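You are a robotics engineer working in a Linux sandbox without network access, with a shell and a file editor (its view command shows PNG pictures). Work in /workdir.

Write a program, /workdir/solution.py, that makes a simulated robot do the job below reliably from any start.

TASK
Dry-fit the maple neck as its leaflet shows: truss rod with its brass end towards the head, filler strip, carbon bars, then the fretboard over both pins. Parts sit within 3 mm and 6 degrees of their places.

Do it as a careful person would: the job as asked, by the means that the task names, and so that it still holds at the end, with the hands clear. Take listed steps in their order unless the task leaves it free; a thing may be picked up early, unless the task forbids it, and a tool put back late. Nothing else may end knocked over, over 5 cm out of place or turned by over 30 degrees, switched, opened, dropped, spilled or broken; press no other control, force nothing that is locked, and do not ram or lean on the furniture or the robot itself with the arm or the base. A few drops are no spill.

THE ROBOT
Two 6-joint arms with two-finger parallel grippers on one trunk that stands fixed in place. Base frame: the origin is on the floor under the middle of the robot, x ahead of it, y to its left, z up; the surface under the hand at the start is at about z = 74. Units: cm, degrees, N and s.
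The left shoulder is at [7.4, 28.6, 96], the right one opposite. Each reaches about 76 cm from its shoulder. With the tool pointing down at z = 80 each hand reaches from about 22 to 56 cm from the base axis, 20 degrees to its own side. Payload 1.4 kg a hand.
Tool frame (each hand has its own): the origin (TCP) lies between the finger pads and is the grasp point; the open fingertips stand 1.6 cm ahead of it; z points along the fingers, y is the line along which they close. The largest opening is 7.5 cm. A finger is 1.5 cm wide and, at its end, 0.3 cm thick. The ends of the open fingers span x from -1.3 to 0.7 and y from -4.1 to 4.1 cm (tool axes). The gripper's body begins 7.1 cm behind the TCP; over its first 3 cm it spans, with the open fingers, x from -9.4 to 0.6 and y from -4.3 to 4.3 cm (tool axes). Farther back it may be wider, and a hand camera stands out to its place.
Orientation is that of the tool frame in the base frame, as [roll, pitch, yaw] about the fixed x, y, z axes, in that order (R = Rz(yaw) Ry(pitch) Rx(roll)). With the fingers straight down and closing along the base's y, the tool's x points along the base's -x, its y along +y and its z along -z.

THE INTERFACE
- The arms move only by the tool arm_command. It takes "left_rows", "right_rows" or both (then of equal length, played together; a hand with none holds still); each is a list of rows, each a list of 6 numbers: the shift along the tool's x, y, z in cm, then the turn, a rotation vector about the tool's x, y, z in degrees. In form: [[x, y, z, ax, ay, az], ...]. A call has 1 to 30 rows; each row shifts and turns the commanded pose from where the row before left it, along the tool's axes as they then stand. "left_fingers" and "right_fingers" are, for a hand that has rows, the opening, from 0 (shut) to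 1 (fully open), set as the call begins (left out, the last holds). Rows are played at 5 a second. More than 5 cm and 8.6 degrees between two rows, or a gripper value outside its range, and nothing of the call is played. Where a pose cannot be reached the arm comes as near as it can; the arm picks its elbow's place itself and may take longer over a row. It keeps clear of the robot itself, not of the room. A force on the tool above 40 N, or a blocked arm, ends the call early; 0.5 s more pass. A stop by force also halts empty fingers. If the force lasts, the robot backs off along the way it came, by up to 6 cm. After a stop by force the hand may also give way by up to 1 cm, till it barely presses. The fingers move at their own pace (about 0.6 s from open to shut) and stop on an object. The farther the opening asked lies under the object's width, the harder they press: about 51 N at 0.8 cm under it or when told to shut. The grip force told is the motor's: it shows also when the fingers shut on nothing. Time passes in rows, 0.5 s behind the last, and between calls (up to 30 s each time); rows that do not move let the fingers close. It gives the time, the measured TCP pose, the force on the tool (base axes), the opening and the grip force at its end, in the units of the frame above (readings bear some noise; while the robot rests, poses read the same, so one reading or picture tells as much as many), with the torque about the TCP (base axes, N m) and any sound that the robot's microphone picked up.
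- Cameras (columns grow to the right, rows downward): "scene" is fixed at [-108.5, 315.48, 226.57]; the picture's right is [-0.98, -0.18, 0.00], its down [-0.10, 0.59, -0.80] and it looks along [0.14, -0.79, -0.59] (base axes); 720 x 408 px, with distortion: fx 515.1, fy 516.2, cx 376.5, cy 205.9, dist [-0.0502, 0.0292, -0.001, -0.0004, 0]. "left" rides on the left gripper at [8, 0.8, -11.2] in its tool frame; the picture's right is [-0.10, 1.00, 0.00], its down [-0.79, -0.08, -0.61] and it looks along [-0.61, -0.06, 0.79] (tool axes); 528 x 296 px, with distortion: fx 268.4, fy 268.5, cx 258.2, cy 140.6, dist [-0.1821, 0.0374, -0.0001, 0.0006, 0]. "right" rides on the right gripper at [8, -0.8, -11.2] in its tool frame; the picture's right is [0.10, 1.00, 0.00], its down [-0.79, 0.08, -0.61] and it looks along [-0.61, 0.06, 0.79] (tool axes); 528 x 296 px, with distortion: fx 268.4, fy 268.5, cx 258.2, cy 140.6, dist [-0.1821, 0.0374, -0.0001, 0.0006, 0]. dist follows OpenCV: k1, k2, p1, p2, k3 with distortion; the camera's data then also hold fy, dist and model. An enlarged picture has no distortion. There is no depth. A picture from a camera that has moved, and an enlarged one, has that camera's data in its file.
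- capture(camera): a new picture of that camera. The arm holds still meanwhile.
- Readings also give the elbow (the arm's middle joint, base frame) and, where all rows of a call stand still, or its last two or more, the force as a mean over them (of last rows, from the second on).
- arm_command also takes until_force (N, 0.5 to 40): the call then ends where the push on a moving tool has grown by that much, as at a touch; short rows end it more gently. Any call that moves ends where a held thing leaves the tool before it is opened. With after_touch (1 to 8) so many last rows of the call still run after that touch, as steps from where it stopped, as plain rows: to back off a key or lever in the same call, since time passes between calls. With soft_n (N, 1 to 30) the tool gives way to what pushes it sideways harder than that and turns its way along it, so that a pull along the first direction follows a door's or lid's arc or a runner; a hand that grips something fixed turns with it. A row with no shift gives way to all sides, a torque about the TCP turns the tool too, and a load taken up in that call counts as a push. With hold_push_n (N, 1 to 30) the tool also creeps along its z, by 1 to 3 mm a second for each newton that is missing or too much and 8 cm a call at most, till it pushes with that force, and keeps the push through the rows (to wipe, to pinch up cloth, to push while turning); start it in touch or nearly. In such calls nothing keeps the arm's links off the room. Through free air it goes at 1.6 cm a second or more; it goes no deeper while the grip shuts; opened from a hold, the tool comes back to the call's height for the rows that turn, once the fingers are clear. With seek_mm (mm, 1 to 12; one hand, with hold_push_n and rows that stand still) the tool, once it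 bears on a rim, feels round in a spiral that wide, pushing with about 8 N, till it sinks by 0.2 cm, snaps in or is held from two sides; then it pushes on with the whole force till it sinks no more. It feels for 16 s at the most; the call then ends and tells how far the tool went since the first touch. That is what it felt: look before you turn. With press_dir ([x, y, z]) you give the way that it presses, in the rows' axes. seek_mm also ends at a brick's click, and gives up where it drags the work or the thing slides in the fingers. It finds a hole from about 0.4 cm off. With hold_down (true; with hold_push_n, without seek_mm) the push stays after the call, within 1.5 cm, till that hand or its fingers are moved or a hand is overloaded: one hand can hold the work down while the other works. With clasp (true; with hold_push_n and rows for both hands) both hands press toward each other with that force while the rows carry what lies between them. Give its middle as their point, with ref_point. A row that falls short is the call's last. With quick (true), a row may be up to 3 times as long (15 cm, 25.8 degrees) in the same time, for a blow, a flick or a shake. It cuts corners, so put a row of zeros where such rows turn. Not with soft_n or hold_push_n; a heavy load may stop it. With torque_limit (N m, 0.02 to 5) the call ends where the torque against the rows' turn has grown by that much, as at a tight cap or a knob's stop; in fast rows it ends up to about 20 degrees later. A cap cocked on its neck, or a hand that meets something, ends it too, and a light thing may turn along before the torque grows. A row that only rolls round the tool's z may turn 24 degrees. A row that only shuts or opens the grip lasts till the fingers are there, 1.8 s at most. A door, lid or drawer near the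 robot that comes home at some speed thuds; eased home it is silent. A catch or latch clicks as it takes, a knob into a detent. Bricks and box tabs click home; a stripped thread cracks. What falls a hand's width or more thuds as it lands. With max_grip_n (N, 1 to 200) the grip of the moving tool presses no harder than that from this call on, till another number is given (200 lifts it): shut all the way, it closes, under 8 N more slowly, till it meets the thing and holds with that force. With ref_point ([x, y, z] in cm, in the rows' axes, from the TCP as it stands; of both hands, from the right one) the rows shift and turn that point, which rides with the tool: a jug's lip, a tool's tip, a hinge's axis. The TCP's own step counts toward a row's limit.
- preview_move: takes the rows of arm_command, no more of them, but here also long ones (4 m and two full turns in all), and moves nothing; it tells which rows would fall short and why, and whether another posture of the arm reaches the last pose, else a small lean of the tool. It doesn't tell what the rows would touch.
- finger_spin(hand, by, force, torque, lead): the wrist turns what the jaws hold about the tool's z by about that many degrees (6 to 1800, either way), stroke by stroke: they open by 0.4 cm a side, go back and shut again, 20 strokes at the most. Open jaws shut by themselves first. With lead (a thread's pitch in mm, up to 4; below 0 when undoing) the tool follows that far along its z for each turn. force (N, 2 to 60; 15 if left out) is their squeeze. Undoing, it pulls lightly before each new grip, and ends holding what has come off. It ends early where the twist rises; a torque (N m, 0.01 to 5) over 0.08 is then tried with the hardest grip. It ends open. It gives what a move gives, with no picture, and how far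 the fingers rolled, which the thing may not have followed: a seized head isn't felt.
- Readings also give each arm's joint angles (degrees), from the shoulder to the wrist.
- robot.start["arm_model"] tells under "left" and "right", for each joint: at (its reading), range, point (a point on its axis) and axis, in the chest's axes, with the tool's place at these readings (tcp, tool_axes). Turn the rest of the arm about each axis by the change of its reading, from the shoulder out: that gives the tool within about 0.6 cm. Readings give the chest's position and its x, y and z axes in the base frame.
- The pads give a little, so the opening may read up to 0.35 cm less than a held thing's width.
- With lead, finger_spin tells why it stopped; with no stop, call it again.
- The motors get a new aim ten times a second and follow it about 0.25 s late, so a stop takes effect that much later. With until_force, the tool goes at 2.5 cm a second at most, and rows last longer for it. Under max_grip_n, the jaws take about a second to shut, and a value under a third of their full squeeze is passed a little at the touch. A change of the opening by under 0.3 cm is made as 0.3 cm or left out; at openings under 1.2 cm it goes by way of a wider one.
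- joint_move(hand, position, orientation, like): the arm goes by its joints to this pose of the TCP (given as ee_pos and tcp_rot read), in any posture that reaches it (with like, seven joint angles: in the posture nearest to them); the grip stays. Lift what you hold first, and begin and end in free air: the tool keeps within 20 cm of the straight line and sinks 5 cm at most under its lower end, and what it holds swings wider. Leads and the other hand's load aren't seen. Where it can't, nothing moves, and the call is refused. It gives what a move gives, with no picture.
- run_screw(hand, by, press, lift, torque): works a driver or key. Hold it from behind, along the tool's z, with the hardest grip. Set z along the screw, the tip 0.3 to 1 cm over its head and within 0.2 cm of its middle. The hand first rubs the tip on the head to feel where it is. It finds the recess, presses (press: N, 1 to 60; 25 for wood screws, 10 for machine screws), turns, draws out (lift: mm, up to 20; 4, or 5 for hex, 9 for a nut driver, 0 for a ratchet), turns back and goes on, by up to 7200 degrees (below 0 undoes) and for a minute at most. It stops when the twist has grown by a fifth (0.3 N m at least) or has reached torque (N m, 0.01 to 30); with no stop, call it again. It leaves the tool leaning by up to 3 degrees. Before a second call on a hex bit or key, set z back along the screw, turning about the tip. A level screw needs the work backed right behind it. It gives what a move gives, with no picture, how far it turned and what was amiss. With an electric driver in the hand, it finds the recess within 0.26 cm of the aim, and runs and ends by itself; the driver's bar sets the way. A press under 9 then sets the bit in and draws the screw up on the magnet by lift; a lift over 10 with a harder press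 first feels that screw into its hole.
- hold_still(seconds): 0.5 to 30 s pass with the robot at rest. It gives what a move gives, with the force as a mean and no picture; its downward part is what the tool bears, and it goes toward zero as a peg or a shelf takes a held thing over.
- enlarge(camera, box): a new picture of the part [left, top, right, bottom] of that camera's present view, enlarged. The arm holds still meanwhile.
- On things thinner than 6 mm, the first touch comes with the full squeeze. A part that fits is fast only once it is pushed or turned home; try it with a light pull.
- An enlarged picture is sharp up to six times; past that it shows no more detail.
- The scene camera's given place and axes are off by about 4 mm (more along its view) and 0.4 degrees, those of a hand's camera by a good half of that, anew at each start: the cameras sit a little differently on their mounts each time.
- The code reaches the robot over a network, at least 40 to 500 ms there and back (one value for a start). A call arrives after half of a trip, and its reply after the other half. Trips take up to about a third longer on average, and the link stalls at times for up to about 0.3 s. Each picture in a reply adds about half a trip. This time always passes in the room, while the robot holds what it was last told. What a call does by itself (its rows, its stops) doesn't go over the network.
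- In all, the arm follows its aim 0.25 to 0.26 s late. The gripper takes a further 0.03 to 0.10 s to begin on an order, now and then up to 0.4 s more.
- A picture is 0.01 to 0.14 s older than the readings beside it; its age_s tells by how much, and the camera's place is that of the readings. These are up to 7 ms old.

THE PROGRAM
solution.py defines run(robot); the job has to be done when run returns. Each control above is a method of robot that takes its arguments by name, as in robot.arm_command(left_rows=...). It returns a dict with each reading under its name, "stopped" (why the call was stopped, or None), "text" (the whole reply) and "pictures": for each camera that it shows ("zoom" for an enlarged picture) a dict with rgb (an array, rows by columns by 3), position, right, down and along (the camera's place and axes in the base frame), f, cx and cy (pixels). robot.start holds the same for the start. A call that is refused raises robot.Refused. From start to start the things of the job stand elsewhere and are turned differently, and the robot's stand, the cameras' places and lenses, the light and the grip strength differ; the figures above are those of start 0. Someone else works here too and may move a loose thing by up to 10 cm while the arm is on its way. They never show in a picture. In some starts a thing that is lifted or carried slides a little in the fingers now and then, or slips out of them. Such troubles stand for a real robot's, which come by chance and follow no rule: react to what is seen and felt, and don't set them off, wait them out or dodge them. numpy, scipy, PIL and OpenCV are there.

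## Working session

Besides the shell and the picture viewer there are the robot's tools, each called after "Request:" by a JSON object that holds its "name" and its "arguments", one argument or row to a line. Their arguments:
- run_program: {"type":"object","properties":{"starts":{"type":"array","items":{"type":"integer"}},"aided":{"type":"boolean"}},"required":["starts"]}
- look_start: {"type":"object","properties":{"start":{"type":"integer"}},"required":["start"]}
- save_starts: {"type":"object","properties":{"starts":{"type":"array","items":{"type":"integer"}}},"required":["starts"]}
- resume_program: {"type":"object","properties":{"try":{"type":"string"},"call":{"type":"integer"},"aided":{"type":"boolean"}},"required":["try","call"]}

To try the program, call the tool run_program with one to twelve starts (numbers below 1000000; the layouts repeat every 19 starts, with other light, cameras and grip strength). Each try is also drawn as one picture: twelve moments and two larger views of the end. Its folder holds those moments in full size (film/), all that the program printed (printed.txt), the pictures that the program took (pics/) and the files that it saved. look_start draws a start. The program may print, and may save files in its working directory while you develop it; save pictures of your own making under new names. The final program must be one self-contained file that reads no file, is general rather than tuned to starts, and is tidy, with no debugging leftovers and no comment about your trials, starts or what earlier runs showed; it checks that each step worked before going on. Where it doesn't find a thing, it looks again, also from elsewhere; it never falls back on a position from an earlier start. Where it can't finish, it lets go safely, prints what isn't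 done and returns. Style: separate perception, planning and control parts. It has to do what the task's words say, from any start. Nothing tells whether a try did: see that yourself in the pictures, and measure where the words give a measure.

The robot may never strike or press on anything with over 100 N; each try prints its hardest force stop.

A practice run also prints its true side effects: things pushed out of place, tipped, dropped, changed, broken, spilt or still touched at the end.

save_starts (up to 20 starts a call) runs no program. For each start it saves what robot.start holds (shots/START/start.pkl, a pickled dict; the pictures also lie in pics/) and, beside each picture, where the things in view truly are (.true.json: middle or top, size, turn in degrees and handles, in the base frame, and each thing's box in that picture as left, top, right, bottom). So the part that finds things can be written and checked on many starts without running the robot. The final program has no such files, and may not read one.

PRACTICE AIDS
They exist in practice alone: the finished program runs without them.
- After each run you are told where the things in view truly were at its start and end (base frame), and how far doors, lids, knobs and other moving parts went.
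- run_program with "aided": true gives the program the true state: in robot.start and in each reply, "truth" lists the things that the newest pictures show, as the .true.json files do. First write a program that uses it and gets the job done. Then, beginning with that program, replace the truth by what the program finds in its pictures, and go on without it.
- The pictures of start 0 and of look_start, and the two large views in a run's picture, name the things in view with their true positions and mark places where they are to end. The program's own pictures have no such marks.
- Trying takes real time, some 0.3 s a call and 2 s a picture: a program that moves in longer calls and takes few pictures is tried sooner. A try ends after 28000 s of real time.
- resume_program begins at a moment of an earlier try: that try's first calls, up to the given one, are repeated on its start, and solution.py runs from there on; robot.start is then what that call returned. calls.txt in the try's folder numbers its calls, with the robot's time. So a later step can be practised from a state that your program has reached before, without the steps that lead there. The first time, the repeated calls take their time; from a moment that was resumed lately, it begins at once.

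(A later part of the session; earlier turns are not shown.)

```bash
cd /workdir/dev && cat c7_control.py c8_survey.py
```

```text
# ======================================================================================
# Control: moving the arms and taking pictures
# ======================================================================================

class Trouble(Exception):
    """A step did not work."""


class Driver:
    LAG = rad([0.26, 0.8, 0.42, 0.4, 0.58, 0.5])      # how far friction keeps each motor behind its command
    RUN_UP = rad([0.7, 1.0, 1.0, -1.0, 0.8, 0.8])     # a joint that always arrives this way always lags alike

    def __init__(self, robot, belief, planner):
        self.robot, self.belief, self.planner = robot, belief, planner
        self.command = {hand: belief.arms[hand].motors for hand in HANDS}
        self.goal = dict(self.command)
        self.droop = {hand: np.zeros(6) for hand in HANDS}

    # ---- rows

    def play(self, hand, commands, **options):
        """Sends one row for each of these commanded postures."""
        for first in range(0, len(commands), 30):
            postures = np.array([self.command[hand], *commands[first:first + 30]])
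            poses = self.belief.arms[hand].chain.forward(postures)
            steps = inverse(poses[:-1]) @ poses[1:]
            rows = np.c_[steps[:, :3, 3], np.degrees(turn_of(steps))].tolist()
            reply = self.robot.arm_command(**{hand + "_rows": rows}, **options)
            self.belief.read(reply)
            self.command[hand] = postures[-1]
            if reply["stopped"] or "out of reach" in reply["text"]:
                self.rebase(hand, reply)
                raise Trouble(f"the {hand} arm did not finish a move: {reply['stopped'] or 'out of reach'}")
        return reply

    def rebase(self, hand, reply):
        """After a move that was cut short, the command is set to where the arm is."""
        arm = self.belief.arms[hand]
        self.command[hand] = self.goal[hand] = arm.motors
        self.droop[hand], arm.side = np.zeros((2, 6))
        self.belief.shake(hand, 0, 2)
        try:
            self.belief.read(self.robot.joint_move(hand=hand, position=reply[hand + "_ee_pos"],
                                                   orientation=reply[hand + "_tcp_rot"], like=reply[hand + "_joint angles"]))
        except self.robot.Refused:
            pass

    def follow(self, hand, postures, speed, opening=None, give=1.8):
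        """Goes through the postures at about this speed (cm/s), leading each joint by its lag and its slack.

        The tool may end this far (give) from its goal, and a little farther with a load.
        """
        if np.isnan(postures).any():
            raise Trouble(f"the {hand} arm cannot reach far enough")
        arm = self.belief.arms[hand]
        commands = [self.command[hand]]
        for goal in postures:
            way = goal - self.goal[hand]
            arm.side = np.where(np.abs(way) > rad(0.04), np.sign(way), arm.side)
            start, end = commands[-1], goal + self.droop[hand] + (self.LAG + self.belief.state[arm.slack]) * arm.side
            poses = arm.chain.forward(np.linspace(start, end, 9))
            steps = inverse(poses[:-1]) @ poses[1:]
            length = 8 * np.linalg.norm([steps[:, :3, 3], 30 * turn_of(steps)], axis=2).max()
            count = 2 + int(5 * length / speed)
            commands += list(start + np.outer(1 - np.cos(np.pi * np.arange(1, count + 1) / count), end - start) / 2)
            self.goal[hand] = goal
        options = {} if opening is None else {hand + "_fingers": opening / FULL_GAP}
        reply = self.play(hand, commands[1:] + commands[-1:], **options)
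        short = inverse(arm.chain.forward(arm.motors)) @ arm.chain.forward(self.goal[hand])
        if max(np.linalg.norm(short[:3, 3]), 25 * np.linalg.norm(turn_of(short))) > give + bool(self.belief.held(hand)):
            self.rebase(hand, reply)
            raise Trouble(f"the {hand} arm was held back")

    def fingers(self, hand, opening):
        self.play(hand, [self.command[hand]] * 3, **{hand + "_fingers": opening / FULL_GAP})

    # ---- moves

    def travel(self, hand, joints, opening=None):
        """A move through free air; the other arm first gets out of the way if it has to."""
        route = self.planner.route(hand, joints)
        if route is None and not self.belief.held(other(hand)):
            self.make_way(other(hand), np.linspace(self.belief.joints(hand), joints, 6)[2:])
            route = self.planner.route(hand, joints)
        if route is None:
            raise Trouble(f"the {hand} arm has no free way")
        self.follow(hand, route, 14, opening)

    def travel_to_any(self, hand, postures):
        """Goes to the first of these postures to which the way is free, and tells whether there was one."""
        for joints in postures[:25]:
            route = self.planner.route(hand, joints)
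            if route is not None:
                self.follow(hand, route, 14, FULL_GAP)
                return True
        return False

    def make_way(self, hand, others):
        self.travel_to_any(hand, self.planner.out_of_the_way(hand, others))

    def approach(self, hand, joints, opening=None):
        """A precise move through free air, by way of a run-up. What is left of the error is made up the next time."""
        self.follow(hand, [joints - self.RUN_UP, joints], 4, opening)
        self.droop[hand] += 0.5 * np.clip(joints - self.belief.joints(hand), -rad(1), rad(1))

    def lift(self, hand, height, opening=None):
        tool = self.belief.tool(hand)
        self.follow(hand, [self.planner.over(hand, tool, height)], 4, opening)

    def lift_part(self, part, height):
        """Lifts a held part; one that lies under the trunk's beam is first drawn out from there."""
        hand, points = part.holder, apply(self.belief.pose(part), part.axis())
        tool, ahead = self.belief.tool(hand), BEAM_FRONT + 2.5 - points[:, 0].min()
        if ahead > 0 and points[:, 2].min() < BEAM.corners[:, 2].min():
            shifts = [(0, 0, 1.8), (ahead, 0, 2.2), (ahead, 0, height)]
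            self.follow(hand, [self.planner.over(hand, frame(shift) @ tool, 0) for shift in shifts], 4)
        else:
            self.lift(hand, height)

    def step_by(self, hand, turns):
        """Goes through small joint turns, each counted from the last goal. The arm may touch things meanwhile."""
        self.follow(hand, self.goal[hand] + np.array(turns), 2.5, give=3)

    # ---- pictures

    def capture(self, hand):
        return self.belief.take(hand, self.robot.capture(camera=hand)["pictures"][hand])

    def enlarge(self, hand, points):
        """A picture of the part of the view that holds these points; None if none of them is in view."""
        whole = self.belief.arms[hand].lens
        pixels = whole.project(apply(inverse(self.belief.camera(hand)), points))
        pixels = pixels[whole.contains(pixels)]
        if not len(pixels):
            return None
        low, high = pixels.min(axis=0), pixels.max(axis=0)
        size = whole.size * np.clip(((high - low + 12) / whole.size).max(), 1 / 5, 0.9)
        corner = np.clip((low + high - size) / 2, 0, whole.size - size)
        reply = self.robot.enlarge(camera=hand, box=[int(value) for value in (*corner, *(corner + size))])
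        return self.belief.take(hand, reply["pictures"]["zoom"])


# ======================================================================================
# Looking round: where the neck and the parts are
# ======================================================================================

class Scout:
    def __init__(self, belief, planner, driver, neck):
        self.belief, self.planner, self.driver, self.neck = belief, planner, driver, neck
        self.aligned = set()  # the hands whose cameras have been measured against the neck

    # ---- single pictures

    def look(self, hand, bodies=(), at=None):
        """Takes a picture, enlarged round the points at if given, and fits the neck and these bodies in it."""
        picture = self.driver.capture(hand) if at is None else self.driver.enlarge(hand, at)
        if picture is None:
            return [None] * len(bodies)
        if hand not in self.aligned:
            self.align(self.neck_guesses(hand))
        elif self.belief.observe(hand, self.neck, 0.75) == ABSENT:
            self.belief.shake(hand, 0.5, 3)
            self.belief.observe(hand, self.neck, 0.75)
        return [None if body.fitted else self.belief.observe(hand, body, 0.6) for body in bodies]

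    def magnify(self, hand, body, end):
        """What an enlarged picture shows of one end of the body."""
        if self.driver.enlarge(hand, apply(self.belief.pose(body), body.end_patch(end, 8))) is None:
            return None
        return self.belief.observe(hand, body, 0.7)

    def overlook(self, hands, targets, turn=0.0):
        """Brings one of these hands high over the targets, on the robot's side, and takes a picture. Gives that hand."""
        bearing = heading(self.belief.pose(self.neck)) - self.planner.outward() * np.pi / 2 + turn
        for hand in hands:
            postures = self.planner.viewpoints(hand, targets, [bearing], self.belief.joints(other(hand)), 34, 65)
            if self.driver.travel_to_any(hand, postures):
                self.look(hand)
                return hand
        return None

    # ---- the neck

    def find_neck(self):
        """Finds the neck in pictures from high up, and with it the first measure of each arm's errors."""
        tips = {hand: [self.belief.match(hand, self.belief.arms[hand].tips)] for hand in HANDS}
        unmeasured = self.belief.saved()
        for lean, facing in ((22, 0), (22, 35), (22, -35), (8, 0), (35, 0)):
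            for hand, side in (("left", 1), ("right", -1)):
                joints = self.planner.posture(hand, frame((31, 15 * side, 101), pointing_down(rad(facing), rad(lean))))
                self.driver.travel_to_any(hand, [joints])
                self.driver.enlarge(hand, apply(self.belief.tool(hand), self.belief.arms[hand].tips.shape.points))
                tips[hand].append(self.belief.match(hand, self.belief.arms[hand].tips))
                self.driver.capture(hand)
                tips[hand].append(self.belief.match(hand, self.belief.arms[hand].tips))
            self.align([guess for hand in HANDS for guess in self.neck_guesses(hand)])
            if self.aligned and self.confirms_neck():
                break
            self.belief.restore(unmeasured)
            self.neck.anchor, self.aligned = None, set()
        else:
            raise Trouble("the neck was not found")
        for hand in HANDS:
            best = max(filter(None, tips[hand]), key=lambda samples: samples.weights.sum())
            self.belief.absorb(hand, self.belief.arms[hand].tips, best)

    def neck_guesses(self, hand):
        """Places all over the hand's last picture at which the neck's edges fit."""
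        picture, camera, hidden = self.belief.arms[hand].picture, self.belief.camera(hand), self.belief.hider(hand)
        view, guesses = TopView(TABLE_Z + NECK_HEIGHT), []
        view.add(picture, camera, hidden)
        for pose in candidates(view, "neck"):
            for turned, along in itertools.product((pose, reversed_pose(pose)), np.arange(-12, 13, 3)):
                guess = turned @ frame(along * X_AXIS)
                sight = np.r_[0.06 * (inverse(guess) @ camera)[:3, 3], 0, 0, 0]  # its distance is in doubt too
                doubt = np.diag(np.r_[1.2, 0.15, 0.3, rad([3, 3, 1])] ** 2) + np.outer(sight, sight)
                samples = fit_shape(picture, self.neck.shape, inverse(camera) @ guess, doubt, hidden)[1]
                if samples is not None and samples.quality > 0.86 and samples.end_quality > 0.6:
                    guesses.append((hand, guess, samples))
        return guesses

    def align(self, guesses):
        """Takes in the best guess of each hand that agrees with what is known of the neck."""
        for hand, guess, samples in sorted(guesses, key=lambda item: -item[2].evidence):
            if self.neck.anchor is None:
                self.belief.put(self.neck, guess, (5, 3, 0.03, 0.02, 0.02, 6))
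            near = inverse(self.belief.pose(self.neck)) @ guess
            if hand not in self.aligned and near[0, 0] > 0.95 and np.hypot(*near[:2, 3]) < 10:
                self.belief.absorb(hand, self.neck, samples)
                self.aligned.add(hand)

    def confirms_neck(self):
        """Whether both hands' cameras find the neck, and both of its ends hold up in enlarged pictures."""
        def stretch(end):
            return apply(self.belief.pose(self.neck), [(end * x, 0, 0) for x in (17, 24, 5)])

        left_end = np.sign(self.belief.pose(self.neck)[1, 0])
        for hand, end in zip(HANDS, (left_end, -left_end)):
            for turn in rad([0, 30, -30]):
                if hand not in self.aligned:
                    self.overlook([hand], stretch(end), turn)
        if len(self.aligned) < 2:
            return False
        for hands, end in zip((HANDS, HANDS[::-1]), (left_end, -left_end)):
            if not any(self.magnify(hand, self.neck, end) == WHOLE for hand in hands):
                hand = self.overlook(hands, stretch(end))
                if hand is None or self.magnify(hand, self.neck, end) != WHOLE:
                    return False
        return True

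    # ---- the parts

    def find(self, part):
        """Looks for the part, from several places if need be."""
        usual = 11 if part.kind == "board" else -16
        for outward, turn in ((usual, 0), (usual + 6, 25), (usual - 6, -25), (0, 0)):
            if self.identify(self.survey(outward, rad(turn)), part):
                return
        raise Trouble(f"the {part.name} was not found")

    def survey(self, outward, turn):
        """A view from above of the table this far outward of the neck, from two places."""
        view, neck = TopView(TABLE_Z + REST_HEIGHT + 0.6), self.belief.pose(self.neck)
        y, posted = self.planner.outward() * outward, []
        stretches = [apply(neck, [(x, y, -1.5) for x in xs]) for xs in ((-8, -14, -22, 2), (14, 20, 27, 4))]
        for hands, targets in zip((HANDS, HANDS[::-1]), sorted(stretches, key=lambda points: -points[0, 1])):
            posted.append(self.overlook(hands, targets, turn))
            if posted[-1]:
                view.add(self.belief.arms[posted[-1]].picture, self.belief.camera(posted[-1]), self.belief.hider(posted[-1]))
        for hand in HANDS:
            if hand not in posted:
                self.look(hand)
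        return view

    def identify(self, view, part):
        """Takes the best candidate in the view that enlarged pictures of its ends bear out, if any."""
        neck, rated = self.belief.pose(self.neck), []
        taken = [neck @ frame(y * Y_AXIS) for y in (-4.5, -3, -1.5, 0, 1.5, 3, 4.5)]
        taken += [self.belief.pose(body) for body in self.belief.bodies if body is not part and body.anchor is not None]
        doubt = (0.6, 0.3, 0.03, 0.5, 0.05, 1.0)
        for pose in candidates(view, part.kind, neck[:3, 0]):
            if not any(overlap(pose, pose_taken, part.length) for pose_taken in taken):
                pose[2, 3] = TABLE_Z + REST_HEIGHT + part.height
                self.belief.put(part, pose, doubt)
                matches = [(hand, self.belief.match(hand, part)) for hand in HANDS]
                matches = [(hand, samples) for hand, samples in matches if samples is not None and samples.quality > 0.6]
                if matches:
                    best = max(matches, key=lambda match: match[1].evidence)
                    rated.append((sum(samples.evidence for _, samples in matches), pose, *best))
        say('candidates', [(round(score, 1), pose[:2, 3].round(1)) for score, pose, *_ in rated])
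        before = self.belief.saved()
        for _, pose, best_hand, samples in sorted(rated, key=lambda item: -item[0])[:3]:
            self.belief.put(part, pose, doubt)
            self.belief.absorb(best_hand, part, samples)
            ends = [{self.magnify(hand, part, end) for hand in HANDS} - {None, SIDES} for end in (-1, 1)]
            say('ends', ends)
            if any(ends) and all(WHOLE in verdicts for verdicts in ends if verdicts):
                return True
            self.belief.restore(before)
        part.anchor = None
        return False

    def shows_brass(self, hand, rod, end):
        """Whether the hand's last picture shows brass beyond the steel at this end of the rod."""
        picture = self.belief.arms[hand].picture
        points = [(SLEEVE_X + end * (NUT_X - SLEEVE_X + x), 0, -0.45) for x in (-0.5, -0.25, 0, 0.25, 0.5)]
        seen = inverse(self.belief.camera(hand)) @ self.belief.pose(rod)
        pixels = picture.project(apply(seen, np.add.outer([-2.5, 0, 2.5], np.zeros((5, 1))) * Y_AXIS + points))
        yellow = np.median(np.log(picture.colours(pixels) + 10) @ YELLOWER, axis=1)
        say('brass', end, yellow)
        return yellow[1] > yellow[[0, 2]].min() + 0.3

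    def lies_flush(self, hand, strip):
        """Whether the hand's last picture shows both rims of the strip's channel: a strip that stands out hides one."""
        samples = self.belief.match(hand, self.neck)
        if samples is None:
            return True
        aside = samples.shape.points[samples.index, 1] - strip.seat[1]
        rims = [samples.matched(samples.long & (np.abs(side * aside - 0.33) < 0.1)) for side in (-1, 1)]
        say('rims', rims)
        return not any(rim < 0.6 for rim in rims)
```

```bash
cd /workdir/dev && cat c9_job.py
```

```text
# ======================================================================================
# The job: one hand works on a part while the other hand's camera watches one of its ends
# ======================================================================================

class Handling:
    def __init__(self, scout, part, hand):
        self.scout, self.belief, self.planner, self.driver = scout, scout.belief, scout.planner, scout.driver
        self.neck, self.part, self.hand, self.watcher = scout.neck, part, hand, other(hand)
        self.end = 1  # the sign of the part's x at the watched end

    def face(self, pose):
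        """Chooses the end that the watcher can reach best when the part has this pose."""
        shoulder = self.belief.arms[self.watcher].chain.points[0]
        self.end = int(np.sign(apply(inverse(pose), shoulder + 20 * X_AXIS)[0]))

    def post(self, hand, pose, end, others):
        """Brings this hand's camera to where it sees one end of the part aslant."""
        targets = apply(pose, end * (self.part.length / 2 - np.array([[1], [-2], [-5], [6], [11]])) * X_AXIS)
        bearings = heading(pose) + (end < 0) * np.pi + rad([70, -70])
        elevation = 50 if self.part.kind == "board" else 40
        return self.driver.travel_to_any(hand, self.planner.viewpoints(hand, targets, bearings, others, 23, elevation))

    def watch(self, hand, end, span):
        """An enlarged picture of one end of the part."""
        return self.scout.look(hand, [self.part], apply(self.belief.pose(self.part), self.part.end_patch(end, span)))[0]

    def peek(self):
        """An enlarged picture of the part at the fingers, from the working hand."""
        tool = inverse(self.belief.pose(self.part)) @ self.belief.tool(self.hand)
        points = [(tool[0, 3] + np.sign(tool[0, 0]) * x, y, 0) for x in (0, 2, 4, 5.5) for y in (-3.6, 3.6)]
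        return self.scout.look(self.hand, [self.part], apply(self.belief.pose(self.part), points))[0]

    def look_closely(self):
        """Measures the part with both cameras, first widely, then closely; tells whether it was there."""
        verdicts = [self.scout.look(hand, [self.part])[0] for hand in (self.watcher, self.hand)]
        verdicts.append(self.watch(self.watcher, self.end, 8))
        say('see', verdicts)
        return any(verdicts) and verdicts[-1] not in (ABSENT, ENDLESS)

    def check_hold(self):
        if not self.belief.in_fingers(self.hand, self.part):
            raise Trouble(f"the {self.part.name} is not in the fingers")

    def lose(self):
        self.part.anchor = None
        raise Trouble(f"the {self.part.name} is no longer where it was")


class Reaching(Handling):
    """Brings the fingers to a pose in the frame of a part that lies at rest."""

    def arrive(self, goal, opening):
        belief, planner, part, hand = self.belief, self.planner, self.part, self.hand
        over = planner.over(hand, belief.pose(part) @ goal, 6)
        self.driver.travel(hand, over, opening)
        self.face(belief.pose(part))
        self.post(self.watcher, belief.pose(part), self.end, np.array([over, planner.over(hand, belief.pose(part) @ goal, 0)]))
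        belief.loosen(part, (0.3, 0.1, 0.02, 0.3, 0.03, 0.3))
        if not self.look_closely():
            self.lose()

    def reach_down(self, goal, opening, within):
        belief, part, hand = self.belief, self.part, self.hand
        for height in (1.5, 0, 0, 0, 0, 0):
            self.driver.approach(hand, self.planner.over(hand, belief.pose(part) @ goal, height), opening)
            if not self.peek():
                self.lose()
            miss = apply(inverse(belief.pose(part)) @ belief.tool(hand), TIP_Z * Z_AXIS) - apply(goal, TIP_Z * Z_AXIS)
            say('grasp miss', miss)
            if (np.abs(miss) < within).all():
                return
        if (np.abs(miss) > 2 * np.array(within)).any():
            raise Trouble(f"the fingers did not get to the {part.name}")


class Swing(Reaching):
    """Pulls one side of the board nearer with the shut fingers."""

    def run(self, point, hook, swung):
        belief, part, hand = self.belief, self.part, self.hand
        pull = apply(inverse(belief.pose(part)) @ swung, (*point, 0)) - (*point, 0)
        self.arrive(hook, 0)
        self.reach_down(hook, 0, (0.8, 0.3, 0.25))
        tool = belief.tool(hand)
        gap = HOOK_GAP + np.sign(point[1]) * (inverse(belief.pose(part)) @ tool - hook)[1, 3]
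        shift = belief.pose(part)[:3, :3] @ (pull + gap * unit(pull))
        path = self.planner.posture(hand, pose_of(np.eye(3), np.outer([0.5, 1], shift)) @ tool)
        self.driver.step_by(hand, path - belief.joints(hand))
        self.driver.lift(hand, 5)
        belief.put(part, swung, (0.5, 0.5, 0.03, 0.5, 0.05, 2))
        if not self.look_closely():
            self.lose()
        tell('swung', (inverse(swung) @ belief.pose(part))[:3, 3], np.degrees(turn_of(inverse(swung) @ belief.pose(part))))


class Pick(Reaching):
    def run(self, grip):
        belief, driver, part, hand = self.belief, self.driver, self.part, self.hand
        self.arrive(grip, FULL_GAP)
        if part.kind == "rod" and self.scout.shows_brass(self.watcher, part, self.end) != (self.end > 0):
            turned = belief.pose(part) @ turned_about(SLEEVE_X * X_AXIS, rotation(np.pi * Z_AXIS))
            belief.put(part, turned, (0.3, 0.2, 0.03, 0.5, 0.05, 0.5))
            raise Trouble("the truss rod lies the other way round")
        self.reach_down(grip, part.width + OPENING, (0.5, 0.2, 0.15 * part.height))
        driver.fingers(hand, 0)
        say('gap', belief.arms[hand].gap)
        self.check_hold()
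        self.take_hold()
        self.peek()
        driver.lift_part(part, 6)
        self.check_hold()
        belief.loosen(part, (0.1, 0.02, 0.05, 0.5, 1.0, 0.3))
        self.peek()
        self.look_closely()
        tell(part.name, 'in hand', belief.arms[hand].gap, (inverse(belief.local(part)) @ inverse(grip))[:3, 3], np.degrees(turn_of(belief.local(part) @ grip)))

    def take_hold(self):
        """The part now rides with the hand; a strip is squared up between the pads."""
        belief, part = self.belief, self.part
        belief.hand_over(part, self.hand)
        belief.loosen(part, (0.08, 0.3, 0.06, 4, 0.3, 2))
        if part.kind != "board":
            closing = belief.local(part)[1]  # the tool's y in the part's axes, and the part's offset along it
            rates = np.zeros((3, len(belief.state)))
            rates[:, part.slot] = np.eye(6)[[1, 3, 5]]
            surprise = np.sign(closing[1]) * np.array([-closing[3], closing[2], -closing[0]])
            belief.learn(rates, surprise, (0.03, rad(1.0), rad(0.3)))


class Placing(Handling):
    """Sets a held part down on the neck aslant, one end first. It is steered by that end and by its middle."""

    # How closely the leading end (x, y, z) and the middle (y, z) have to follow a step.
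    ENTERING = (0.3, 0.06, 0.2, 0.1, 0.8)
    POISED = (0.06, 0.08, 0.2, 0.08, 0.3)
    SINKING = (0.1, 0.1, 0.15, 0.1, 0.1)
    ZIGZAG = np.array([1, -1, 1, -1, 1, -1, 0.5, 0])

    def __init__(self, scout, part):
        super().__init__(scout, part, part.holder)
        self.face(self.belief.pose(self.neck))
        self.lead = self.end if part.kind in ("bar", "board") else -1  # the middle channel has a wall at the heel only
        ends = (PINS if part.kind == "board" else part.axis(2))[::-self.lead]
        self.marks = np.array([ends[0], ends.mean(axis=0), ends[1]]) - part.height * Z_AXIS

    def standing(self):
        """For the underside's leading end, middle and other end: the offset from its place, and the height over the neck."""
        pose = inverse(self.belief.pose(self.neck)) @ self.belief.pose(self.part)
        return apply(pose, self.marks) - (self.marks + self.part.seat) * (1, 1, 0)

    def off(self, where):
        """The shift that is still needed to get to where: the leading end's x, y, z and the middle's y, z."""
        return where - self.standing().ravel()[[0, 1, 2, 4, 5]]

    def slanted(self, where):
        """The part's pose when it has got to where."""
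        x, _, end, y, middle = where
        shift, pitch = (*self.part.seat[:2] + (x, y), middle), (middle - end) / self.marks[0, 0]
        return self.belief.pose(self.neck) @ frame(shift, pitch * Y_AXIS) @ frame(self.part.height * Z_AXIS)

    def posture_for(self, where, height=0):
        return self.planner.over(self.hand, self.slanted(where) @ inverse(self.belief.local(self.part)), height)

    def tips_below(self):
        """How far the lowest fingertip reaches below the part's underside."""
        half = self.belief.arms[self.hand].gap / 2
        tips = apply(inverse(self.belief.local(self.part)), [(x, y, TIP_Z) for x in TIP_X for y in (-half, half)])
        return -tips[:, 2].min() - self.part.height

    def measure(self):
        self.check_hold()
        verdicts = [self.peek(), self.watch(self.watcher, self.end, 14)]
        if ABSENT in verdicts:
            self.belief.loosen(self.part, (0.8, 0.05, 0.2, 1, 3, 0.5))
            self.look_closely()
            verdicts = [self.peek(), self.watch(self.watcher, self.end, 14)]
        tell(caller(), ''.join('-' if v is None else 'nesW'[v] for v in verdicts), self.standing().ravel())
        if not any(verdicts):
            raise Trouble(f"the {self.part.name} does not show in the fingers")

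    def carry(self, where):
        """Brings the part over its place, and the watcher beside it."""
        dipped = np.subtract(where, (0, 0, 1.5, 0, 0))
        postures = np.array([self.posture_for(where, 3.5), self.posture_for(where), self.posture_for(dipped)])
        self.driver.travel(self.hand, postures[0])
        self.check_hold()
        self.post(self.watcher, self.slanted(where), self.end, postures)
        self.belief.loosen(self.part, (0.3, 0.02, 0.05, 0.5, 1.0, 0.2))
        self.look_closely()

    def hover(self, where):
        for _ in range(4):
            self.driver.approach(self.hand, self.posture_for(where))
            self.measure()
            if (np.abs(self.off(where)) < (0.35, 0.35, 0.45, 0.25, 0.35)).all():
                break

    def steer(self, shift, tolerance, sways=np.zeros((1, 5))):
        """Shifts the leading end and the middle by so much, with these sways on the way."""
        points = apply(self.belief.pose(self.part), self.marks[:2])
        onward = self.planner.small_step(self.hand, points, shift, tolerance)
        aside = [self.planner.small_step(self.hand, points, sway, tolerance, True) for sway in sways]
        self.driver.step_by(self.hand, np.outer(np.linspace(0, 1, len(sways) + 1)[1:], onward) + aside)
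        self.belief.loosen(self.part, (0.08, 0.01, 0.04, 0.3, 0.4, 0.1))
        self.measure()

    def settle(self, where, tolerance, within):
        """Steers toward where till the part is within so much of it, and tells whether it got there."""
        for _ in range(4):
            if (np.abs(self.off(where)) < within).all():
                break
            self.steer(self.off(where), tolerance)
        return (np.abs(self.off(where)) < within).all()

    def withdraw(self):
        self.driver.lift(self.hand, 2.5)
        self.belief.loosen(self.part, (0.1, 0.01, 0.05, 0.3, 1.0, 0.1))
        self.measure()

    def let_go(self):
        self.belief.hand_over(self.part, None)
        self.driver.fingers(self.hand, min(self.belief.arms[self.hand].gap + 0.9 + 0.2 * self.part.width, FULL_GAP))
        self.driver.lift(self.hand, 6)
        self.driver.fingers(self.hand, FULL_GAP)


class StripPlacing(Placing):
    def run(self):
        """Tells whether the strip now lies in its channel."""
        where = np.array([-0.45 * self.lead, 0, 0.65, 0, 1.0])
        self.carry(where)
        for width in (0.2, 0.3, 0.4):
            self.hover(where)
            if self.enter(where, width) and self.sink():
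                self.let_go()
                return self.check()
            self.withdraw()
        raise Trouble(f"the {self.part.name} did not go into its channel")

    def enter(self, where, width):
        """Dips the leading end into the channel, short of the channel's end. Swaying, it finds the gap."""
        self.settle(where - (0, 0, 0.3, 0, 0), self.ENTERING, (0.45, 0.12, 0.4, 0.15, 1))
        self.steer(self.off(where - (0, 0, 1.15, 0, 0.3)), self.ENTERING, np.outer(self.ZIGZAG, (0, width, 0, 0, 0)))
        return self.standing()[0, 2] < -0.25

    def sink(self):
        """Slides the strip to its place and lowers it till the fingertips stand on the neck.

        The rod and the bars fill their channels, so they are kept against the leading end's wall.
        """
        deepest, walled = self.tips_below(), self.part.kind != "filler"
        x, depth = (0.35 * self.lead, -0.65) if walled else (0, -0.42)
        for _ in range(4):
            self.steer(self.off((x, 0, depth, 0, deepest + 0.5)) * (1, 0, 1, 1, 1), self.POISED)
            (along, _, end), (_, _, middle), _ = self.standing()
            if end > -0.1:
                return False
            if (self.lead * along > 0 if walled else abs(along) < 0.09) and middle < deepest + 0.9:
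                break
        for _ in range(3):
            self.steer(self.off((x, 0, depth, 0, deepest - 0.25)) * (1, 0, 1, 1, 1), self.SINKING)
            (along, _, end), (_, _, middle), (_, _, far) = self.standing()
            if end > -0.1 or (not walled and abs(along) > 0.19):
                return False
            if middle < -0.1 and far < (-0.1 if walled else 0.3):
                return True
        return False

    def check(self):
        """Looks at both ends of the strip that has been let go."""
        pose = self.belief.pose(self.neck) @ frame(self.part.seat)
        self.part.fitted = True
        self.belief.put(self.part, pose, (0.1, 0.03, 0.03, 1, 0.1, 0.1))
        self.watch(self.watcher, self.end, 6)
        flush = [self.scout.lies_flush(self.watcher, self.part)]
        if self.post(self.hand, pose, -self.end, self.belief.joints(self.watcher)):
            self.scout.look(self.hand)
            self.watch(self.hand, -self.end, 6)
            flush.append(self.scout.lies_flush(self.hand, self.part))
        tell('flush', flush)
        return True


class BoardPlacing(Placing):
    ON_PIN = PIN_HEIGHT - 0.25  # an end that is lower than this has its pin in its hole

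    def run(self):
        """Tells whether the board now lies on the neck with both pins in its holes."""
        if self.tips_below() > 0.15:
            self.set_down()
            return self.check()
        above = np.array([0, 0, PIN_HEIGHT + 0.55, 0, PIN_HEIGHT + 0.8])
        self.carry(above)
        for short, width in ((0.25, 0.15), (0.35, 0.25), (0.15, 0.25), (0.3, 0.35)):
            where = above - (short * self.lead, 0, 0, 0, 0)
            self.hover(where)
            if self.first_pin(where, width) and self.second_pin():
                self.let_go()
                return self.check()
            self.withdraw()
        raise Trouble("the fretboard did not go over its pins")

    def first_pin(self, where, width):
        """Lowers the leading end on its pin, short of the hole. Pressed down it slides on, and swaying it finds the hole."""
        self.settle(where - (0, 0, 0.3, 0, 0), (0.07, 0.05, 0.2, 0.1, 0.6), (0.12, 0.1, 0.25, 0.2, 1))
        sways = np.outer(np.r_[self.ZIGZAG[:4], self.ZIGZAG], (0, width, 0, 0, 0))
        self.steer(self.off(where - (0, 0, where[2] + 0.1, 0, 0.3)), (0.08, 0.06, 0.15, 0.15, 0.6), sways)
        return self.standing()[0, 2] < self.ON_PIN

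    def second_pin(self):
        """Swings the board about the first pin while its other end comes down."""
        self.settle((0, 0, 0.1, 0, 0.7), self.POISED, (1, 1, 1, 0.08, 0.4))
        for width in (0.12, 0.2):
            if self.standing()[0, 2] > self.ON_PIN:
                break
            self.steer(self.off((0, 0, -0.1, 0, -0.15)) * (0, 0, 1, 1, 1), self.SINKING, np.outer(self.ZIGZAG, (0, 0, 0, width, 0)))
            if self.standing()[:, 2].max() < self.ON_PIN:
                return True
        return False

    def set_down(self):
        """Lays the board on the neck beside its place, on one pin and overhanging, to be gripped anew."""
        y = -0.5 * self.planner.outward()
        x = 2.2 * np.sign(PINS[np.argmax(y * PINS[:, 1]), 0])
        self.carry((x, y, 1.6, y, 1.6))
        self.hover((x, y, 1.6, y, 1.6))
        for _ in range(3):
            self.steer(self.off((x, y, 0.1, y, 0.1)), self.SINKING)
            if self.standing()[1, 2] < PIN_HEIGHT:
                break
        self.let_go()

    def check(self):
        self.belief.loosen(self.part, (0.1, 0.1, 0.2, 2, 0.5, 0.3))
        seen = self.look_closely()
        if self.post(self.hand, self.belief.pose(self.part), -self.end, self.belief.joints(self.watcher)):
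            self.scout.look(self.hand, [self.part])
            self.watch(self.hand, -self.end, 8)
        tell('left', seen, self.standing().ravel())
        return seen and np.abs(self.standing()).max() < 0.25


class Fitter:
    ATTEMPTS = 8

    def __init__(self, robot):
        self.neck = Body("neck", "neck", neck_shape(), (NECK_LENGTH, 5.35, NECK_HEIGHT))
        filler, bar = (40.6, 0.6, 0.6), (37.0, 0.5, 0.95)
        self.parts = [
            Body("truss rod", "rod", rod_shape(), (43.3, 0.62, 0.95), (1.2, 0, -0.65), 0.42),
            Body("filler strip", "filler", strip_shape(*filler), filler, (-0.08, 0, -0.05), 0.3),
            Body("first carbon bar", "bar", strip_shape(*bar), bar, (0, SIDE_CHANNEL_Y, -0.05), 0.42),
            Body("second carbon bar", "bar", strip_shape(*bar), bar, (0, -SIDE_CHANNEL_Y, -0.05), 0.42),
            Body("fretboard", "board", board_shape(), (NECK_LENGTH, 5.25, 0.6), (0, 0, 0.6), 0.52, -0.95)]
        self.belief = Belief(robot.start, [self.neck, *self.parts])
        self.planner = Planner(self.belief, self.neck)
        self.driver = Driver(robot, self.belief, self.planner)
        self.scout = Scout(self.belief, self.planner, self.driver, self.neck)
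        self.swung = False

    def fetch(self, part):
        if part.anchor is None:
            self.scout.find(part)
        if part.kind == "board" and not self.swung:
            self.swing(part)
        _, hand, grip = self.planner.choose_grip(part, self.belief.pose(part))
        if hand is None:
            part.anchor = None
            raise Trouble(f"the {part.name} is out of reach")
        tell(part.name, hand, self.belief.pose(part)[:3, 3], 'grip', grip[:3, 3], np.degrees(turn_of(grip @ inverse(frame(turn=pointing_down(np.pi * (grip[0, 0] > 0)))))))
        Pick(self.scout, part, hand).run(grip)

    def swing(self, board):
        """Draws the board nearer if it lies far away."""
        point, swung = self.planner.choose_swing(board)
        hand, hook = self.planner.choose_hook(board, point) if point else (None, None)
        if hand:
            tell('swing', hand, self.belief.pose(board)[:3, 3], (inverse(self.belief.pose(self.neck)) @ self.belief.pose(board))[:3, 3], swung[:3, 3])
            Swing(self.scout, board, hand).run(point, hook, swung)
            self.swung = True

    def recover(self, part):
        """After a trouble the hands get clear of the things. A part that has left the fingers has to be found anew."""
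        if part.holder and not self.belief.in_fingers(part.holder, part):
            part.holder = part.anchor = None
        for hand in HANDS:
            if self.belief.tool(hand)[2, 3] < TABLE_Z + NECK_HEIGHT + 5:
                with contextlib.suppress(Trouble):
                    if part.holder == hand:
                        self.driver.lift_part(part, 4)
                    else:
                        self.driver.fingers(hand, min(self.belief.arms[hand].gap + 1.2, FULL_GAP))
                        self.driver.lift(hand, 6)

    def fit(self, part):
        for _ in range(self.ATTEMPTS):
            try:
                if part.holder is None:
                    self.fetch(part)
                if (BoardPlacing if part.kind == "board" else StripPlacing)(self.scout, part).run():
                    return
            except Trouble as trouble:
                tell('TROUBLE', trouble)
                self.recover(part)
        raise Trouble(f"the {part.name} could not be fitted")

    def run(self):
        self.scout.find_neck()
        for part in self.parts:
            self.fit(part)
        for hand in HANDS:
            self.driver.make_way(hand, self.belief.joints(other(hand)))
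```

```bash
cd /workdir/dev && cat build.py harness.py sol_stub.py sol_board.py ed.py tx.py tr.py sh.py; cat /tmp/c.py; ls ../runs | tail -30
```

```text
import glob,sys
src=''.join(open(f).read() for f in sorted(glob.glob('/workdir/dev/c[0-9]*_*.py')))
open('/workdir/dev/core.py','w').write(src)
import pickle,time,os,sys,traceback
import numpy as np, cv2
import core
from core import *
from dbg import *
np.set_printoptions(suppress=True,linewidth=170,precision=2)
class Rec:
    def __init__(s,robot): s.r=robot; s.start=robot.start; s.Refused=robot.Refused; s.log=[]; s.clock=0
    def __getattr__(s,n):
        def f(**k):
            r=getattr(s.r,n)(**k); s.clock=r.get('clock',s.clock); e=dict(r)
            if 'pictures' in e: e['pictures']={c:{**p,'rgb':cv2.imencode('.png',np.asarray(p['rgb']))[1]} for c,p in e['pictures'].items()}
            s.log.append((n,k,e)); s.last=r
            if r.get('sound') or (n=='arm_command' and any(w in r['text'] for w in('sound','short','thud'))): print('   TEXT',[l for l in r['text'].split('\n') if any(w in l for w in('sound','short','thud'))])
            return r
        return f
    def save(s): pickle.dump((dict(s.start),s.log),open('rec.pkl','wb'))
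def load(path):
    st,log=pickle.load(open(path,'rb'))
    for n,k,e in log:
        for p in e.get('pictures',{}).values(): p['rgb']=cv2.imdecode(p['rgb'],1)
    return st,log
class Replay:
    def __init__(s,path): s.start,s.log=load(path); s.i=0; s.Refused=ValueError; s.clock=0
    def __getattr__(s,n):
        def f(**k):
            if s.i>=len(s.log): raise SystemExit('replay over')
            m,kk,e=s.log[s.i]; s.i+=1
            if m!=n: raise SystemExit(f'replay diverged at {s.i}: {m} vs {n}')
            s.clock=e.get('clock',s.clock); s.last=e; return e
        return f
    def save(s): pass
class Dbg: n=0; cur=None; robot=None; dir='dbg'
def flush():
    c=Dbg.cur
    if c: cv2.imwrite(f'{Dbg.dir}/{c["n"]:03d}.jpg',overlay(c['p'],c['S'],1,c['t'])); print('   pic',c['t']+c['x'])
    Dbg.cur=None
def say(*a): flush(); print('[%5.1f]'%Dbg.robot.clock,*a,flush=True)
def tell(*a): say(*a); print('[%5.1f]'%Dbg.robot.clock,*a,file=Dbg.out)
def caller():
    f=sys._getframe(2); n=[]
    while f and f.f_code.co_name not in('run','fit'): n.append(f.f_code.co_name); f=f.f_back
    return '/'.join(x for x in n[::-1] if x!='steer')
def install(robot,d='dbg'):
    Dbg.robot=robot; Dbg.dir=d; os.makedirs(d,exist_ok=True); core.say=say; core.tell=tell; core.caller=caller
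    take,match,absorb,follow=Belief.take,Belief.match,Belief.absorb,Driver.follow
    def t(s,h,data):
        flush(); p=take(s,h,data); Dbg.n+=1; Dbg.cur=dict(n=Dbg.n,p=p,S=[],t=f'{Dbg.n} {h[0]} z{p.focal[0]/268:.1f}',x=''); return p
    def m(s,h,b,*a,**k):
        r=match(s,h,b,*a,**k); c=Dbg.cur
        if c and r is not None and r.picture is c['p'] and len(c['S'])<8: c['S'].append(r); c['t']+=f' {b.kind[:4]} {r.count}/{r.quality:.2f}'+(f'/{r.end_quality:.2f}' if r.end_quality>=0 and b.kind!='neck' else '')
        return r
    def ab(s,h,b,sm):
        T0=s.relative(h,b)[0]; tool=inverse(T0)@inverse(s.mount(h)); absorb(s,h,b,sm); d=inverse(T0)@s.relative(h,b)[0]
        q=np.zeros(3) if b.holder else tool[:3,3]; e=apply(d,q)-q; w=np.degrees(turn_of(d))
        if Dbg.cur and (abs(e).max()>.12 or abs(w).max()>.35): Dbg.cur['x']+=f' |{b.name.split()[-1][:4]} {e} {w}'
    def fo(s,h,P,speed,*a,**k):
        flush(); q0=s.belief.joints(h)
        try: return follow(s,h,P,speed,*a,**k)
        finally:
            A=s.belief.arms[h]; q=s.belief.joints(h); e=A.chain.forward(q)[:3,3]-A.chain.forward(np.array(P[-1]))[:3,3]
            if hasattr(robot,'last'): print(f'   go {h[0]} {robot.clock:.0f}s #{len(robot.log)}',A.told[:3,3].round(1),'dq',np.degrees(P[-1]-q0).round(1),'eq',np.degrees(q-P[-1]).round(1),'e',e,'F',robot.last.get(h+'_ft_force'),'gap',A.gap)
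    Belief.take,Belief.match,Belief.absorb,Driver.follow=t,m,ab,fo
def main(robot,fn,d='dbg'):
    r=robot if isinstance(robot,Replay) else Rec(robot); install(r,d); t=time.time(); Dbg.out=sys.stdout
    if not isinstance(robot,Replay): sys.stdout=open('log.txt','w')
    try: fn(r)
    except BaseException as e: say(traceback.format_exc()); tb=traceback.extract_tb(e.__traceback__); tell('EXC',repr(e),[(f.name,f.lineno) for f in tb[-6:]])
    flush(); r.save(); sys.stdout.flush(); sys.stdout=Dbg.out; print('real',round(time.time()-t),'sim',r.clock,'at',time.strftime('%H:%M:%S'))
import sys; sys.path.insert(0,'/workdir/dev')
from harness import *
def job(robot):
    Fitter(robot).run()
def run(robot): main(robot,job)
if __name__=='__main__': main(Replay(sys.argv[1]+'/rec.pkl'),job,'/workdir/v/dbg')
import sys; sys.path.insert(0,'/workdir/dev')
from harness import *
def job(robot):
    F=Fitter(robot); F.parts=F.parts[4:]; F.ATTEMPTS=3; F.run()
def run(robot): main(robot,job)
if __name__=='__main__': main(Replay(sys.argv[1]+'/rec.pkl'),job,'/workdir/v/dbg')
def sub(f,*pairs):
    p='/workdir/dev/'+f; s=open(p).read()
    for a,b in zip(pairs[::2],pairs[1::2]):
        assert s.count(a)==1,(f,a,s.count(a)); s=s.replace(a,b)
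    open(p,'w').write(s)
def between(f,a,b,new):
    p='/workdir/dev/'+f; s=open(p).read(); assert s.count(a)==1,(f,a,s.count(a)); i=s.index(a); j=s.index(b,i+1) if b else len(s)
    open(p,'w').write(s[:i]+new+s[j:])
import sys,pickle,re
st,log=pickle.load(open(f'/workdir/runs/{sys.argv[1]}/rec.pkl','rb'))
for i,(n,k,e) in enumerate(log):
    if n in('capture','enlarge'): continue
    t=[l for l in e['text'].split('\n') if not re.match(r'(left|right)_\w+( angles)?:|chest|clock',l)]
    if len(sys.argv)>2 and str(i) in sys.argv[2:]: print(i,e['text'],{a:b for a,b in e.items() if a not in('text','pictures','truth')})
    elif any(t): print(i,e['clock'],' | '.join(t)[:400])
import sys,pickle
st,log=pickle.load(open(f'/workdir/runs/{sys.argv[1]}/rec.pkl','rb'))
last={}
for i,(n,k,e) in enumerate(log):
    for t in e.get('truth',[]):
        nm=t['name']
        if not any(w in nm for w in sys.argv[2:]): continue
        key=(tuple(t['centre']),t['yaw'],t['tilt'],tuple(t['foot_top_z']))
        if key not in last.setdefault(nm,[])[-3:]: print(i+1,e.get('clock'),nm,*key)
        last[nm].append(key)
import sys,cv2; sys.path.insert(0,'/workdir/dev')
from dbg import sheet
d=sys.argv[1]; d=d if d.startswith('v/') else f'runs/{d}/dbg'
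ns=[]
for a in sys.argv[2:]:
    if '-' in a: x,y=a.split('-'); ns+=list(range(int(x),int(y)+1))
    else: ns.append(int(a))
ims=[cv2.imread(f'/workdir/{d}/{n:03d}.jpg') for n in ns]
sheet([i for i in ims if i is not None],2 if len(ns)<=4 else 3,'/workdir/v/s.png')
import sys; sys.path.insert(0,'/workdir/dev')
from harness import *
core.tell=lambda *a:None
for run in sys.argv[1:]:
    r=Replay('/workdir/runs/'+run+'/rec.pkl'); F=Fitter(r); F.parts=F.parts[4:]; B=F.belief; cnt=[0]
    def say(*a):
        if a[0]=='grasp miss' and F.swung:
            h=[h for h in HANDS if 6<B.arms[h].gap<7.2][0]; T=inverse(B.pose(F.neck))@B.tool(h); g=B.arms[h].gap
            print(run,'miss',a[1],'tcp',T[:3,3],'x',T[:3,0],'z',T[:3,2]); cnt[0]+=1
            if cnt[0]==2:
                for nm,p in dict(cam=(8,0,-11.2),b1=(-9.4,4.3,-7.1),b2=(-9.4,-4.3,-7.1),f1=(-9.4,g/2+2.4,-7.1),f2=(-9.4,-g/2-2.4,-7.1),m1=(-5.2,g/2+2.3,-4),m2=(-5.2,-g/2-2.3,-4),t1=(0,g/2,1.6),t2=(0,-g/2,1.6)).items(): print('  ',nm,apply(T,p))
                raise SystemExit
    core.say=say
    try: F.run()
    except SystemExit as e: print(e)
010_start9
011_start5
011_start8
012_start0
012_start1
012_start4
012_start5
013_start0
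013_start1
013_start4
013_start5
014_start0
014_start2
014_start4
014_start5
015_start11
015_start18
015_start3
015_start5
015_start9
016_start11
016_start18
016_start3
016_start5
016_start9
017_start11
018_start11
018_start18
018_start5
018_start9
```

```bash
cd /workdir && cat runs/018_start18/log.txt | cut -c1-220 | tail -70; ls runs/018_start18
```

```text
   go r 34s #19 [ 70.1 -23.9  81.7] dq [ -1.7  32.3 -25.  -18.5   3.3  97.4] eq [ 0.1 -0.2 -0.2  0.4  0.1 -0.1] e [-0.04  0.05  0.18] F [-5.6, -0.2, 0.7] gap 0.0
   go l 37s #20 [58.6  7.6 85.5] dq [-17.    8.4   4.1 -13.8 -20.6 -24.7] eq [-0.  -0.2 -0.2  1.   0.3 -0.2] e [-0.19  0.21  0.1 ] F [-1.8, 0.5, 1.6] gap 7.49
   pic 14 l z1.0 neck 158/0.93 boar 220/0.95/0.96 |neck [-0.14 -0.14 -0.2 ] [-0.22  0.17  0.03]
   pic 15 r z1.0 neck 94/0.90 boar 101/0.91/0.97 |neck [ 0.05  0.13 -0.19] [-0.08 -0.37 -0.21]
   pic 16 l z3.1 neck 53/1.00 boar 274/0.96/0.95
[ 36.9] see [3, 3, 3]
   go r 42s #24 [ 70.1 -23.8  76.7] dq [-0.2  4.8  1.6 -6.4 -0.1  0.1] eq [-0.2 -0.3  0.7 -0.2  0.2 -0. ] e [-0.13 -0.23 -0.13] F [-4.0, -1.6, 1.8] gap 0.0
   pic 17 r z1.6 boar 119/0.99/1.00 |fret [ 0.23  0.02 -0.21] [-0.37 -0.18 -0.25]
[ 41.7] grasp miss [ 0.08 -0.2   1.5 ]
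   go r 45s #26 [ 70.3 -23.9  75.2] dq [ 0.   2.5 -1.6 -0.8 -0.2 -0.1] eq [-0.1  0.3 -0.4  0.1 -0.2 -0.4] e [ 0.01 -0.08 -0.1 ] F [-2.9, -1.1, 2.4] gap 0.0
   pic 18 r z1.5 boar 113/0.99/1.00
[ 44.9] grasp miss [ 0.16 -0.02 -0.06]
   go r 49s #28 [ 66.9 -24.2  75.5] dq [ -0.3 -11.8  24.1 -12.3  -0.    0.2] eq [ 0.1  0.3 -0.8 -0.3 -0.3  0.1] e [0.4  0.22 0.22] F [5.5, 1.0, -0.5] gap 0.0
   go r 52s #29 [ 66.7 -23.7  80.1] dq [ 0.  -5.5 -1.4  6.8 -0.   0. ] eq [ 0.2  0.4 -0.1  0.4 -0.2  0.3] e [-0.18  0.24 -0.37] F [1.2, 0.3, -2.1] gap 0.0
   pic 19 l z1.0 neck 165/0.90 boar 204/0.97/0.99 |fret [-0.22 -0.56  0.04] [0.1  0.   2.92]
   pic 20 r z1.0 neck 198/0.90 boar 89/0.88/1.00
   pic 21 l z3.3 neck 20/1.00 boar 287/0.95/0.93
[ 52.0] see [3, 3, 3]
[ 52.0] swung [-0.51  0.62  0.03] [0.15 0.01 2.84]
[ 52.0] fretboard right [ 66.03 -12.31  75.83] grip [ 1.66 -0.22  0.44] [12.97 44.   -4.59]
   go r 62s #34 [ 63.7 -16.5  80.5] dq [   4.5   16.4  -39.7   34.6  -37.8 -156.6] eq [ 0.1 -0.   2.2 -1.  -0.1  0.5] e [-0.52  0.11 -1.09] F [-3.8, -0.9, -0.9] gap 7.49
   go l 64s #35 [59.5  7.7 85.4] dq [-0.5  1.6 -2.6  0.3 -1.  -1. ] eq [ 0.  -0.1 -0.1  0.3  0.1 -0.1] e [-0.05  0.06  0.08] F [0.9, -1.6, -0.1] gap 7.49
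   pic 22 l z1.0 neck 128/1.00 boar 189/0.94/0.95
   pic 23 r z1.0 neck 165/0.59 neck 170/0.99 boar 100/0.94/0.91 |neck [0.61 0.96 0.61] [ 1.81  0.18 -0.29] |fret [-0.62 -0.19 -0.36] [-0.69 -0.42  0.21]
   pic 24 l z3.1 neck 18/1.00 boar 283/0.97/0.96
[ 64.0] see [3, 3, 3]
   go r 69s #39 [ 64.9 -16.3  76.5] dq [ 0.   4.1 -0.5 -6.3  0.5 -0. ] eq [ 0.2  1.7 -1.9  1.   0.  -0.1] e [-0.19  0.14 -0.74] F [6.6, 0.2, 0.1] gap 6.79
   pic 25 r z2.3 neck 8/0.13 neck 11/0.88 boar 116/0.94/0.87 |neck [0.22 0.54 0.18] [ 1.48 -0.13  0.18] |fret [-0.37  0.01 -0.21] [-0.42  0.19 -0.1 ]
[ 69.1] grasp miss [ 0.01 -0.87  0.66]
   go r 73s #41 [ 65.3 -16.3  75.4] dq [-0.1  1.8 -1.4 -1.  -0.2  0.1] eq [-0.1 -0.1  0.8 -1.1 -0.2  0.1] e [ 0.13 -0.06 -0.16] F [-9.1, -1.5, 2.3] gap 6.79
   pic 26 r z2.2 boar 153/0.46/0.38
[ 72.7] TROUBLE the fretboard is no longer where it was
   go r 78s #44 [ 64.8 -16.8  81.9] dq [-0.1 -7.2  1.   6.3 -0.1 -0.1] eq [ 0.2 -0.7  0.5  0.2  0.5  0.6] e [-0.12  0.09  0.36] F [8.2, 0.9, -1.4] gap 7.49
   go l 81s #45 [49.9 -3.2 92.3] dq [18.5 -9.9  1.5  9.8 20.8 26.6] eq [ 0.   0.6  0.  -0.1  0.3 -0. ] e [ 0.03  0.07 -0.53] F [1.9, -1.6, 0.0] gap 7.49
   pic 27 l z1.0 neck 131/0.97
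   go r 86s #47 [ 52.8 -26.1  91.5] dq [ -1.7 -37.3  39.3  -0.4  35.6  59.1] eq [ 0.2 -0.5  3.1 -1.5  0.   0.3] e [-0.7   0.14 -1.06] F [-4.0, 0.0, -3.7] gap 7.49
   pic 28 r z1.0 neck 254/0.98 boar 201/0.93/0.95 |neck [-0.13 -0.02 -0.  ] [0.04 0.09 0.15]
[ 85.9] candidates [(np.float64(59.9), array([ 66.1, -11.6]))]
   pic 29 l z4.1 boar 217/1.00/1.00
   pic 30 r z3.8 boar 224/0.99/1.00
   pic 31 l z3.3 boar 219/0.98/1.00
   pic 32 r z3.7 boar 202/0.96/1.00
[ 85.9] ends [{3}, {3}]
[ 85.9] TROUBLE the fretboard is out of reach
   go l 91s #53 [49.9 -3.2 92.7] dq [-0.1 -0.7 -0.1  0.2 -0.1  0.2] eq [ 0.1  0.4 -0.2  0.2  0.1 -0. ] e [-0.08 -0.03 -0.34] F [5.3, -4.1, -0.9] gap 7.49
   pic 33 l z1.0 neck 118/0.96
   go r 94s #55 [ 53.4 -25.8  92.5] dq [ 0.   0.4 -1.8  1.4  0.1 -0.1] eq [ 0.1 -0.4  0.9 -0.9  0.3  0.4] e [ 0.02  0.01 -0.1 ] F [-2.6, -0.4, -2.3] gap 7.49
   pic 34 r z1.0 neck 224/0.98 boar 191/0.93/0.95
[ 93.5] candidates [(np.float64(59.9), array([ 66.1, -11.6]))]
   pic 35 l z4.1 boar 218/1.00/1.00
   pic 36 r z3.8 boar 227/0.99/1.00
   pic 37 l z3.3 boar 219/0.97/1.00
   pic 38 r z3.9 boar 191/0.92/1.00
[ 93.5] ends [{3}, {3}]
[ 93.5] TROUBLE the fretboard is out of reach
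[ 93.5] Traceback (most recent call last):
  File "/workdir/dev/harness.py", line 67, in main
    try: fn(r)
         ~~^^^
  File "solution.py", line 4, in job
    F=Fitter(robot); F.parts=F.parts[4:]; F.ATTEMPTS=3; F.run()
                                                        ~~~~~^^
  File "/workdir/dev/core.py", line 1890, in run
    self.fit(part)
    ~~~~~~~~^^^^^^
  File "/workdir/dev/core.py", line 1885, in fit
    raise Trouble(f"the {part.name} could not be fitted")
core.Trouble: the fretboard could not be fitted

[ 93.5] EXC Trouble('the fretboard could not be fitted') [('main', 67), ('job', 4), ('run', 1890), ('fit', 1885)]
calls.txt
dbg
film
film.png
log.txt
pics
printed.txt
rec.pkl
solution.py
```

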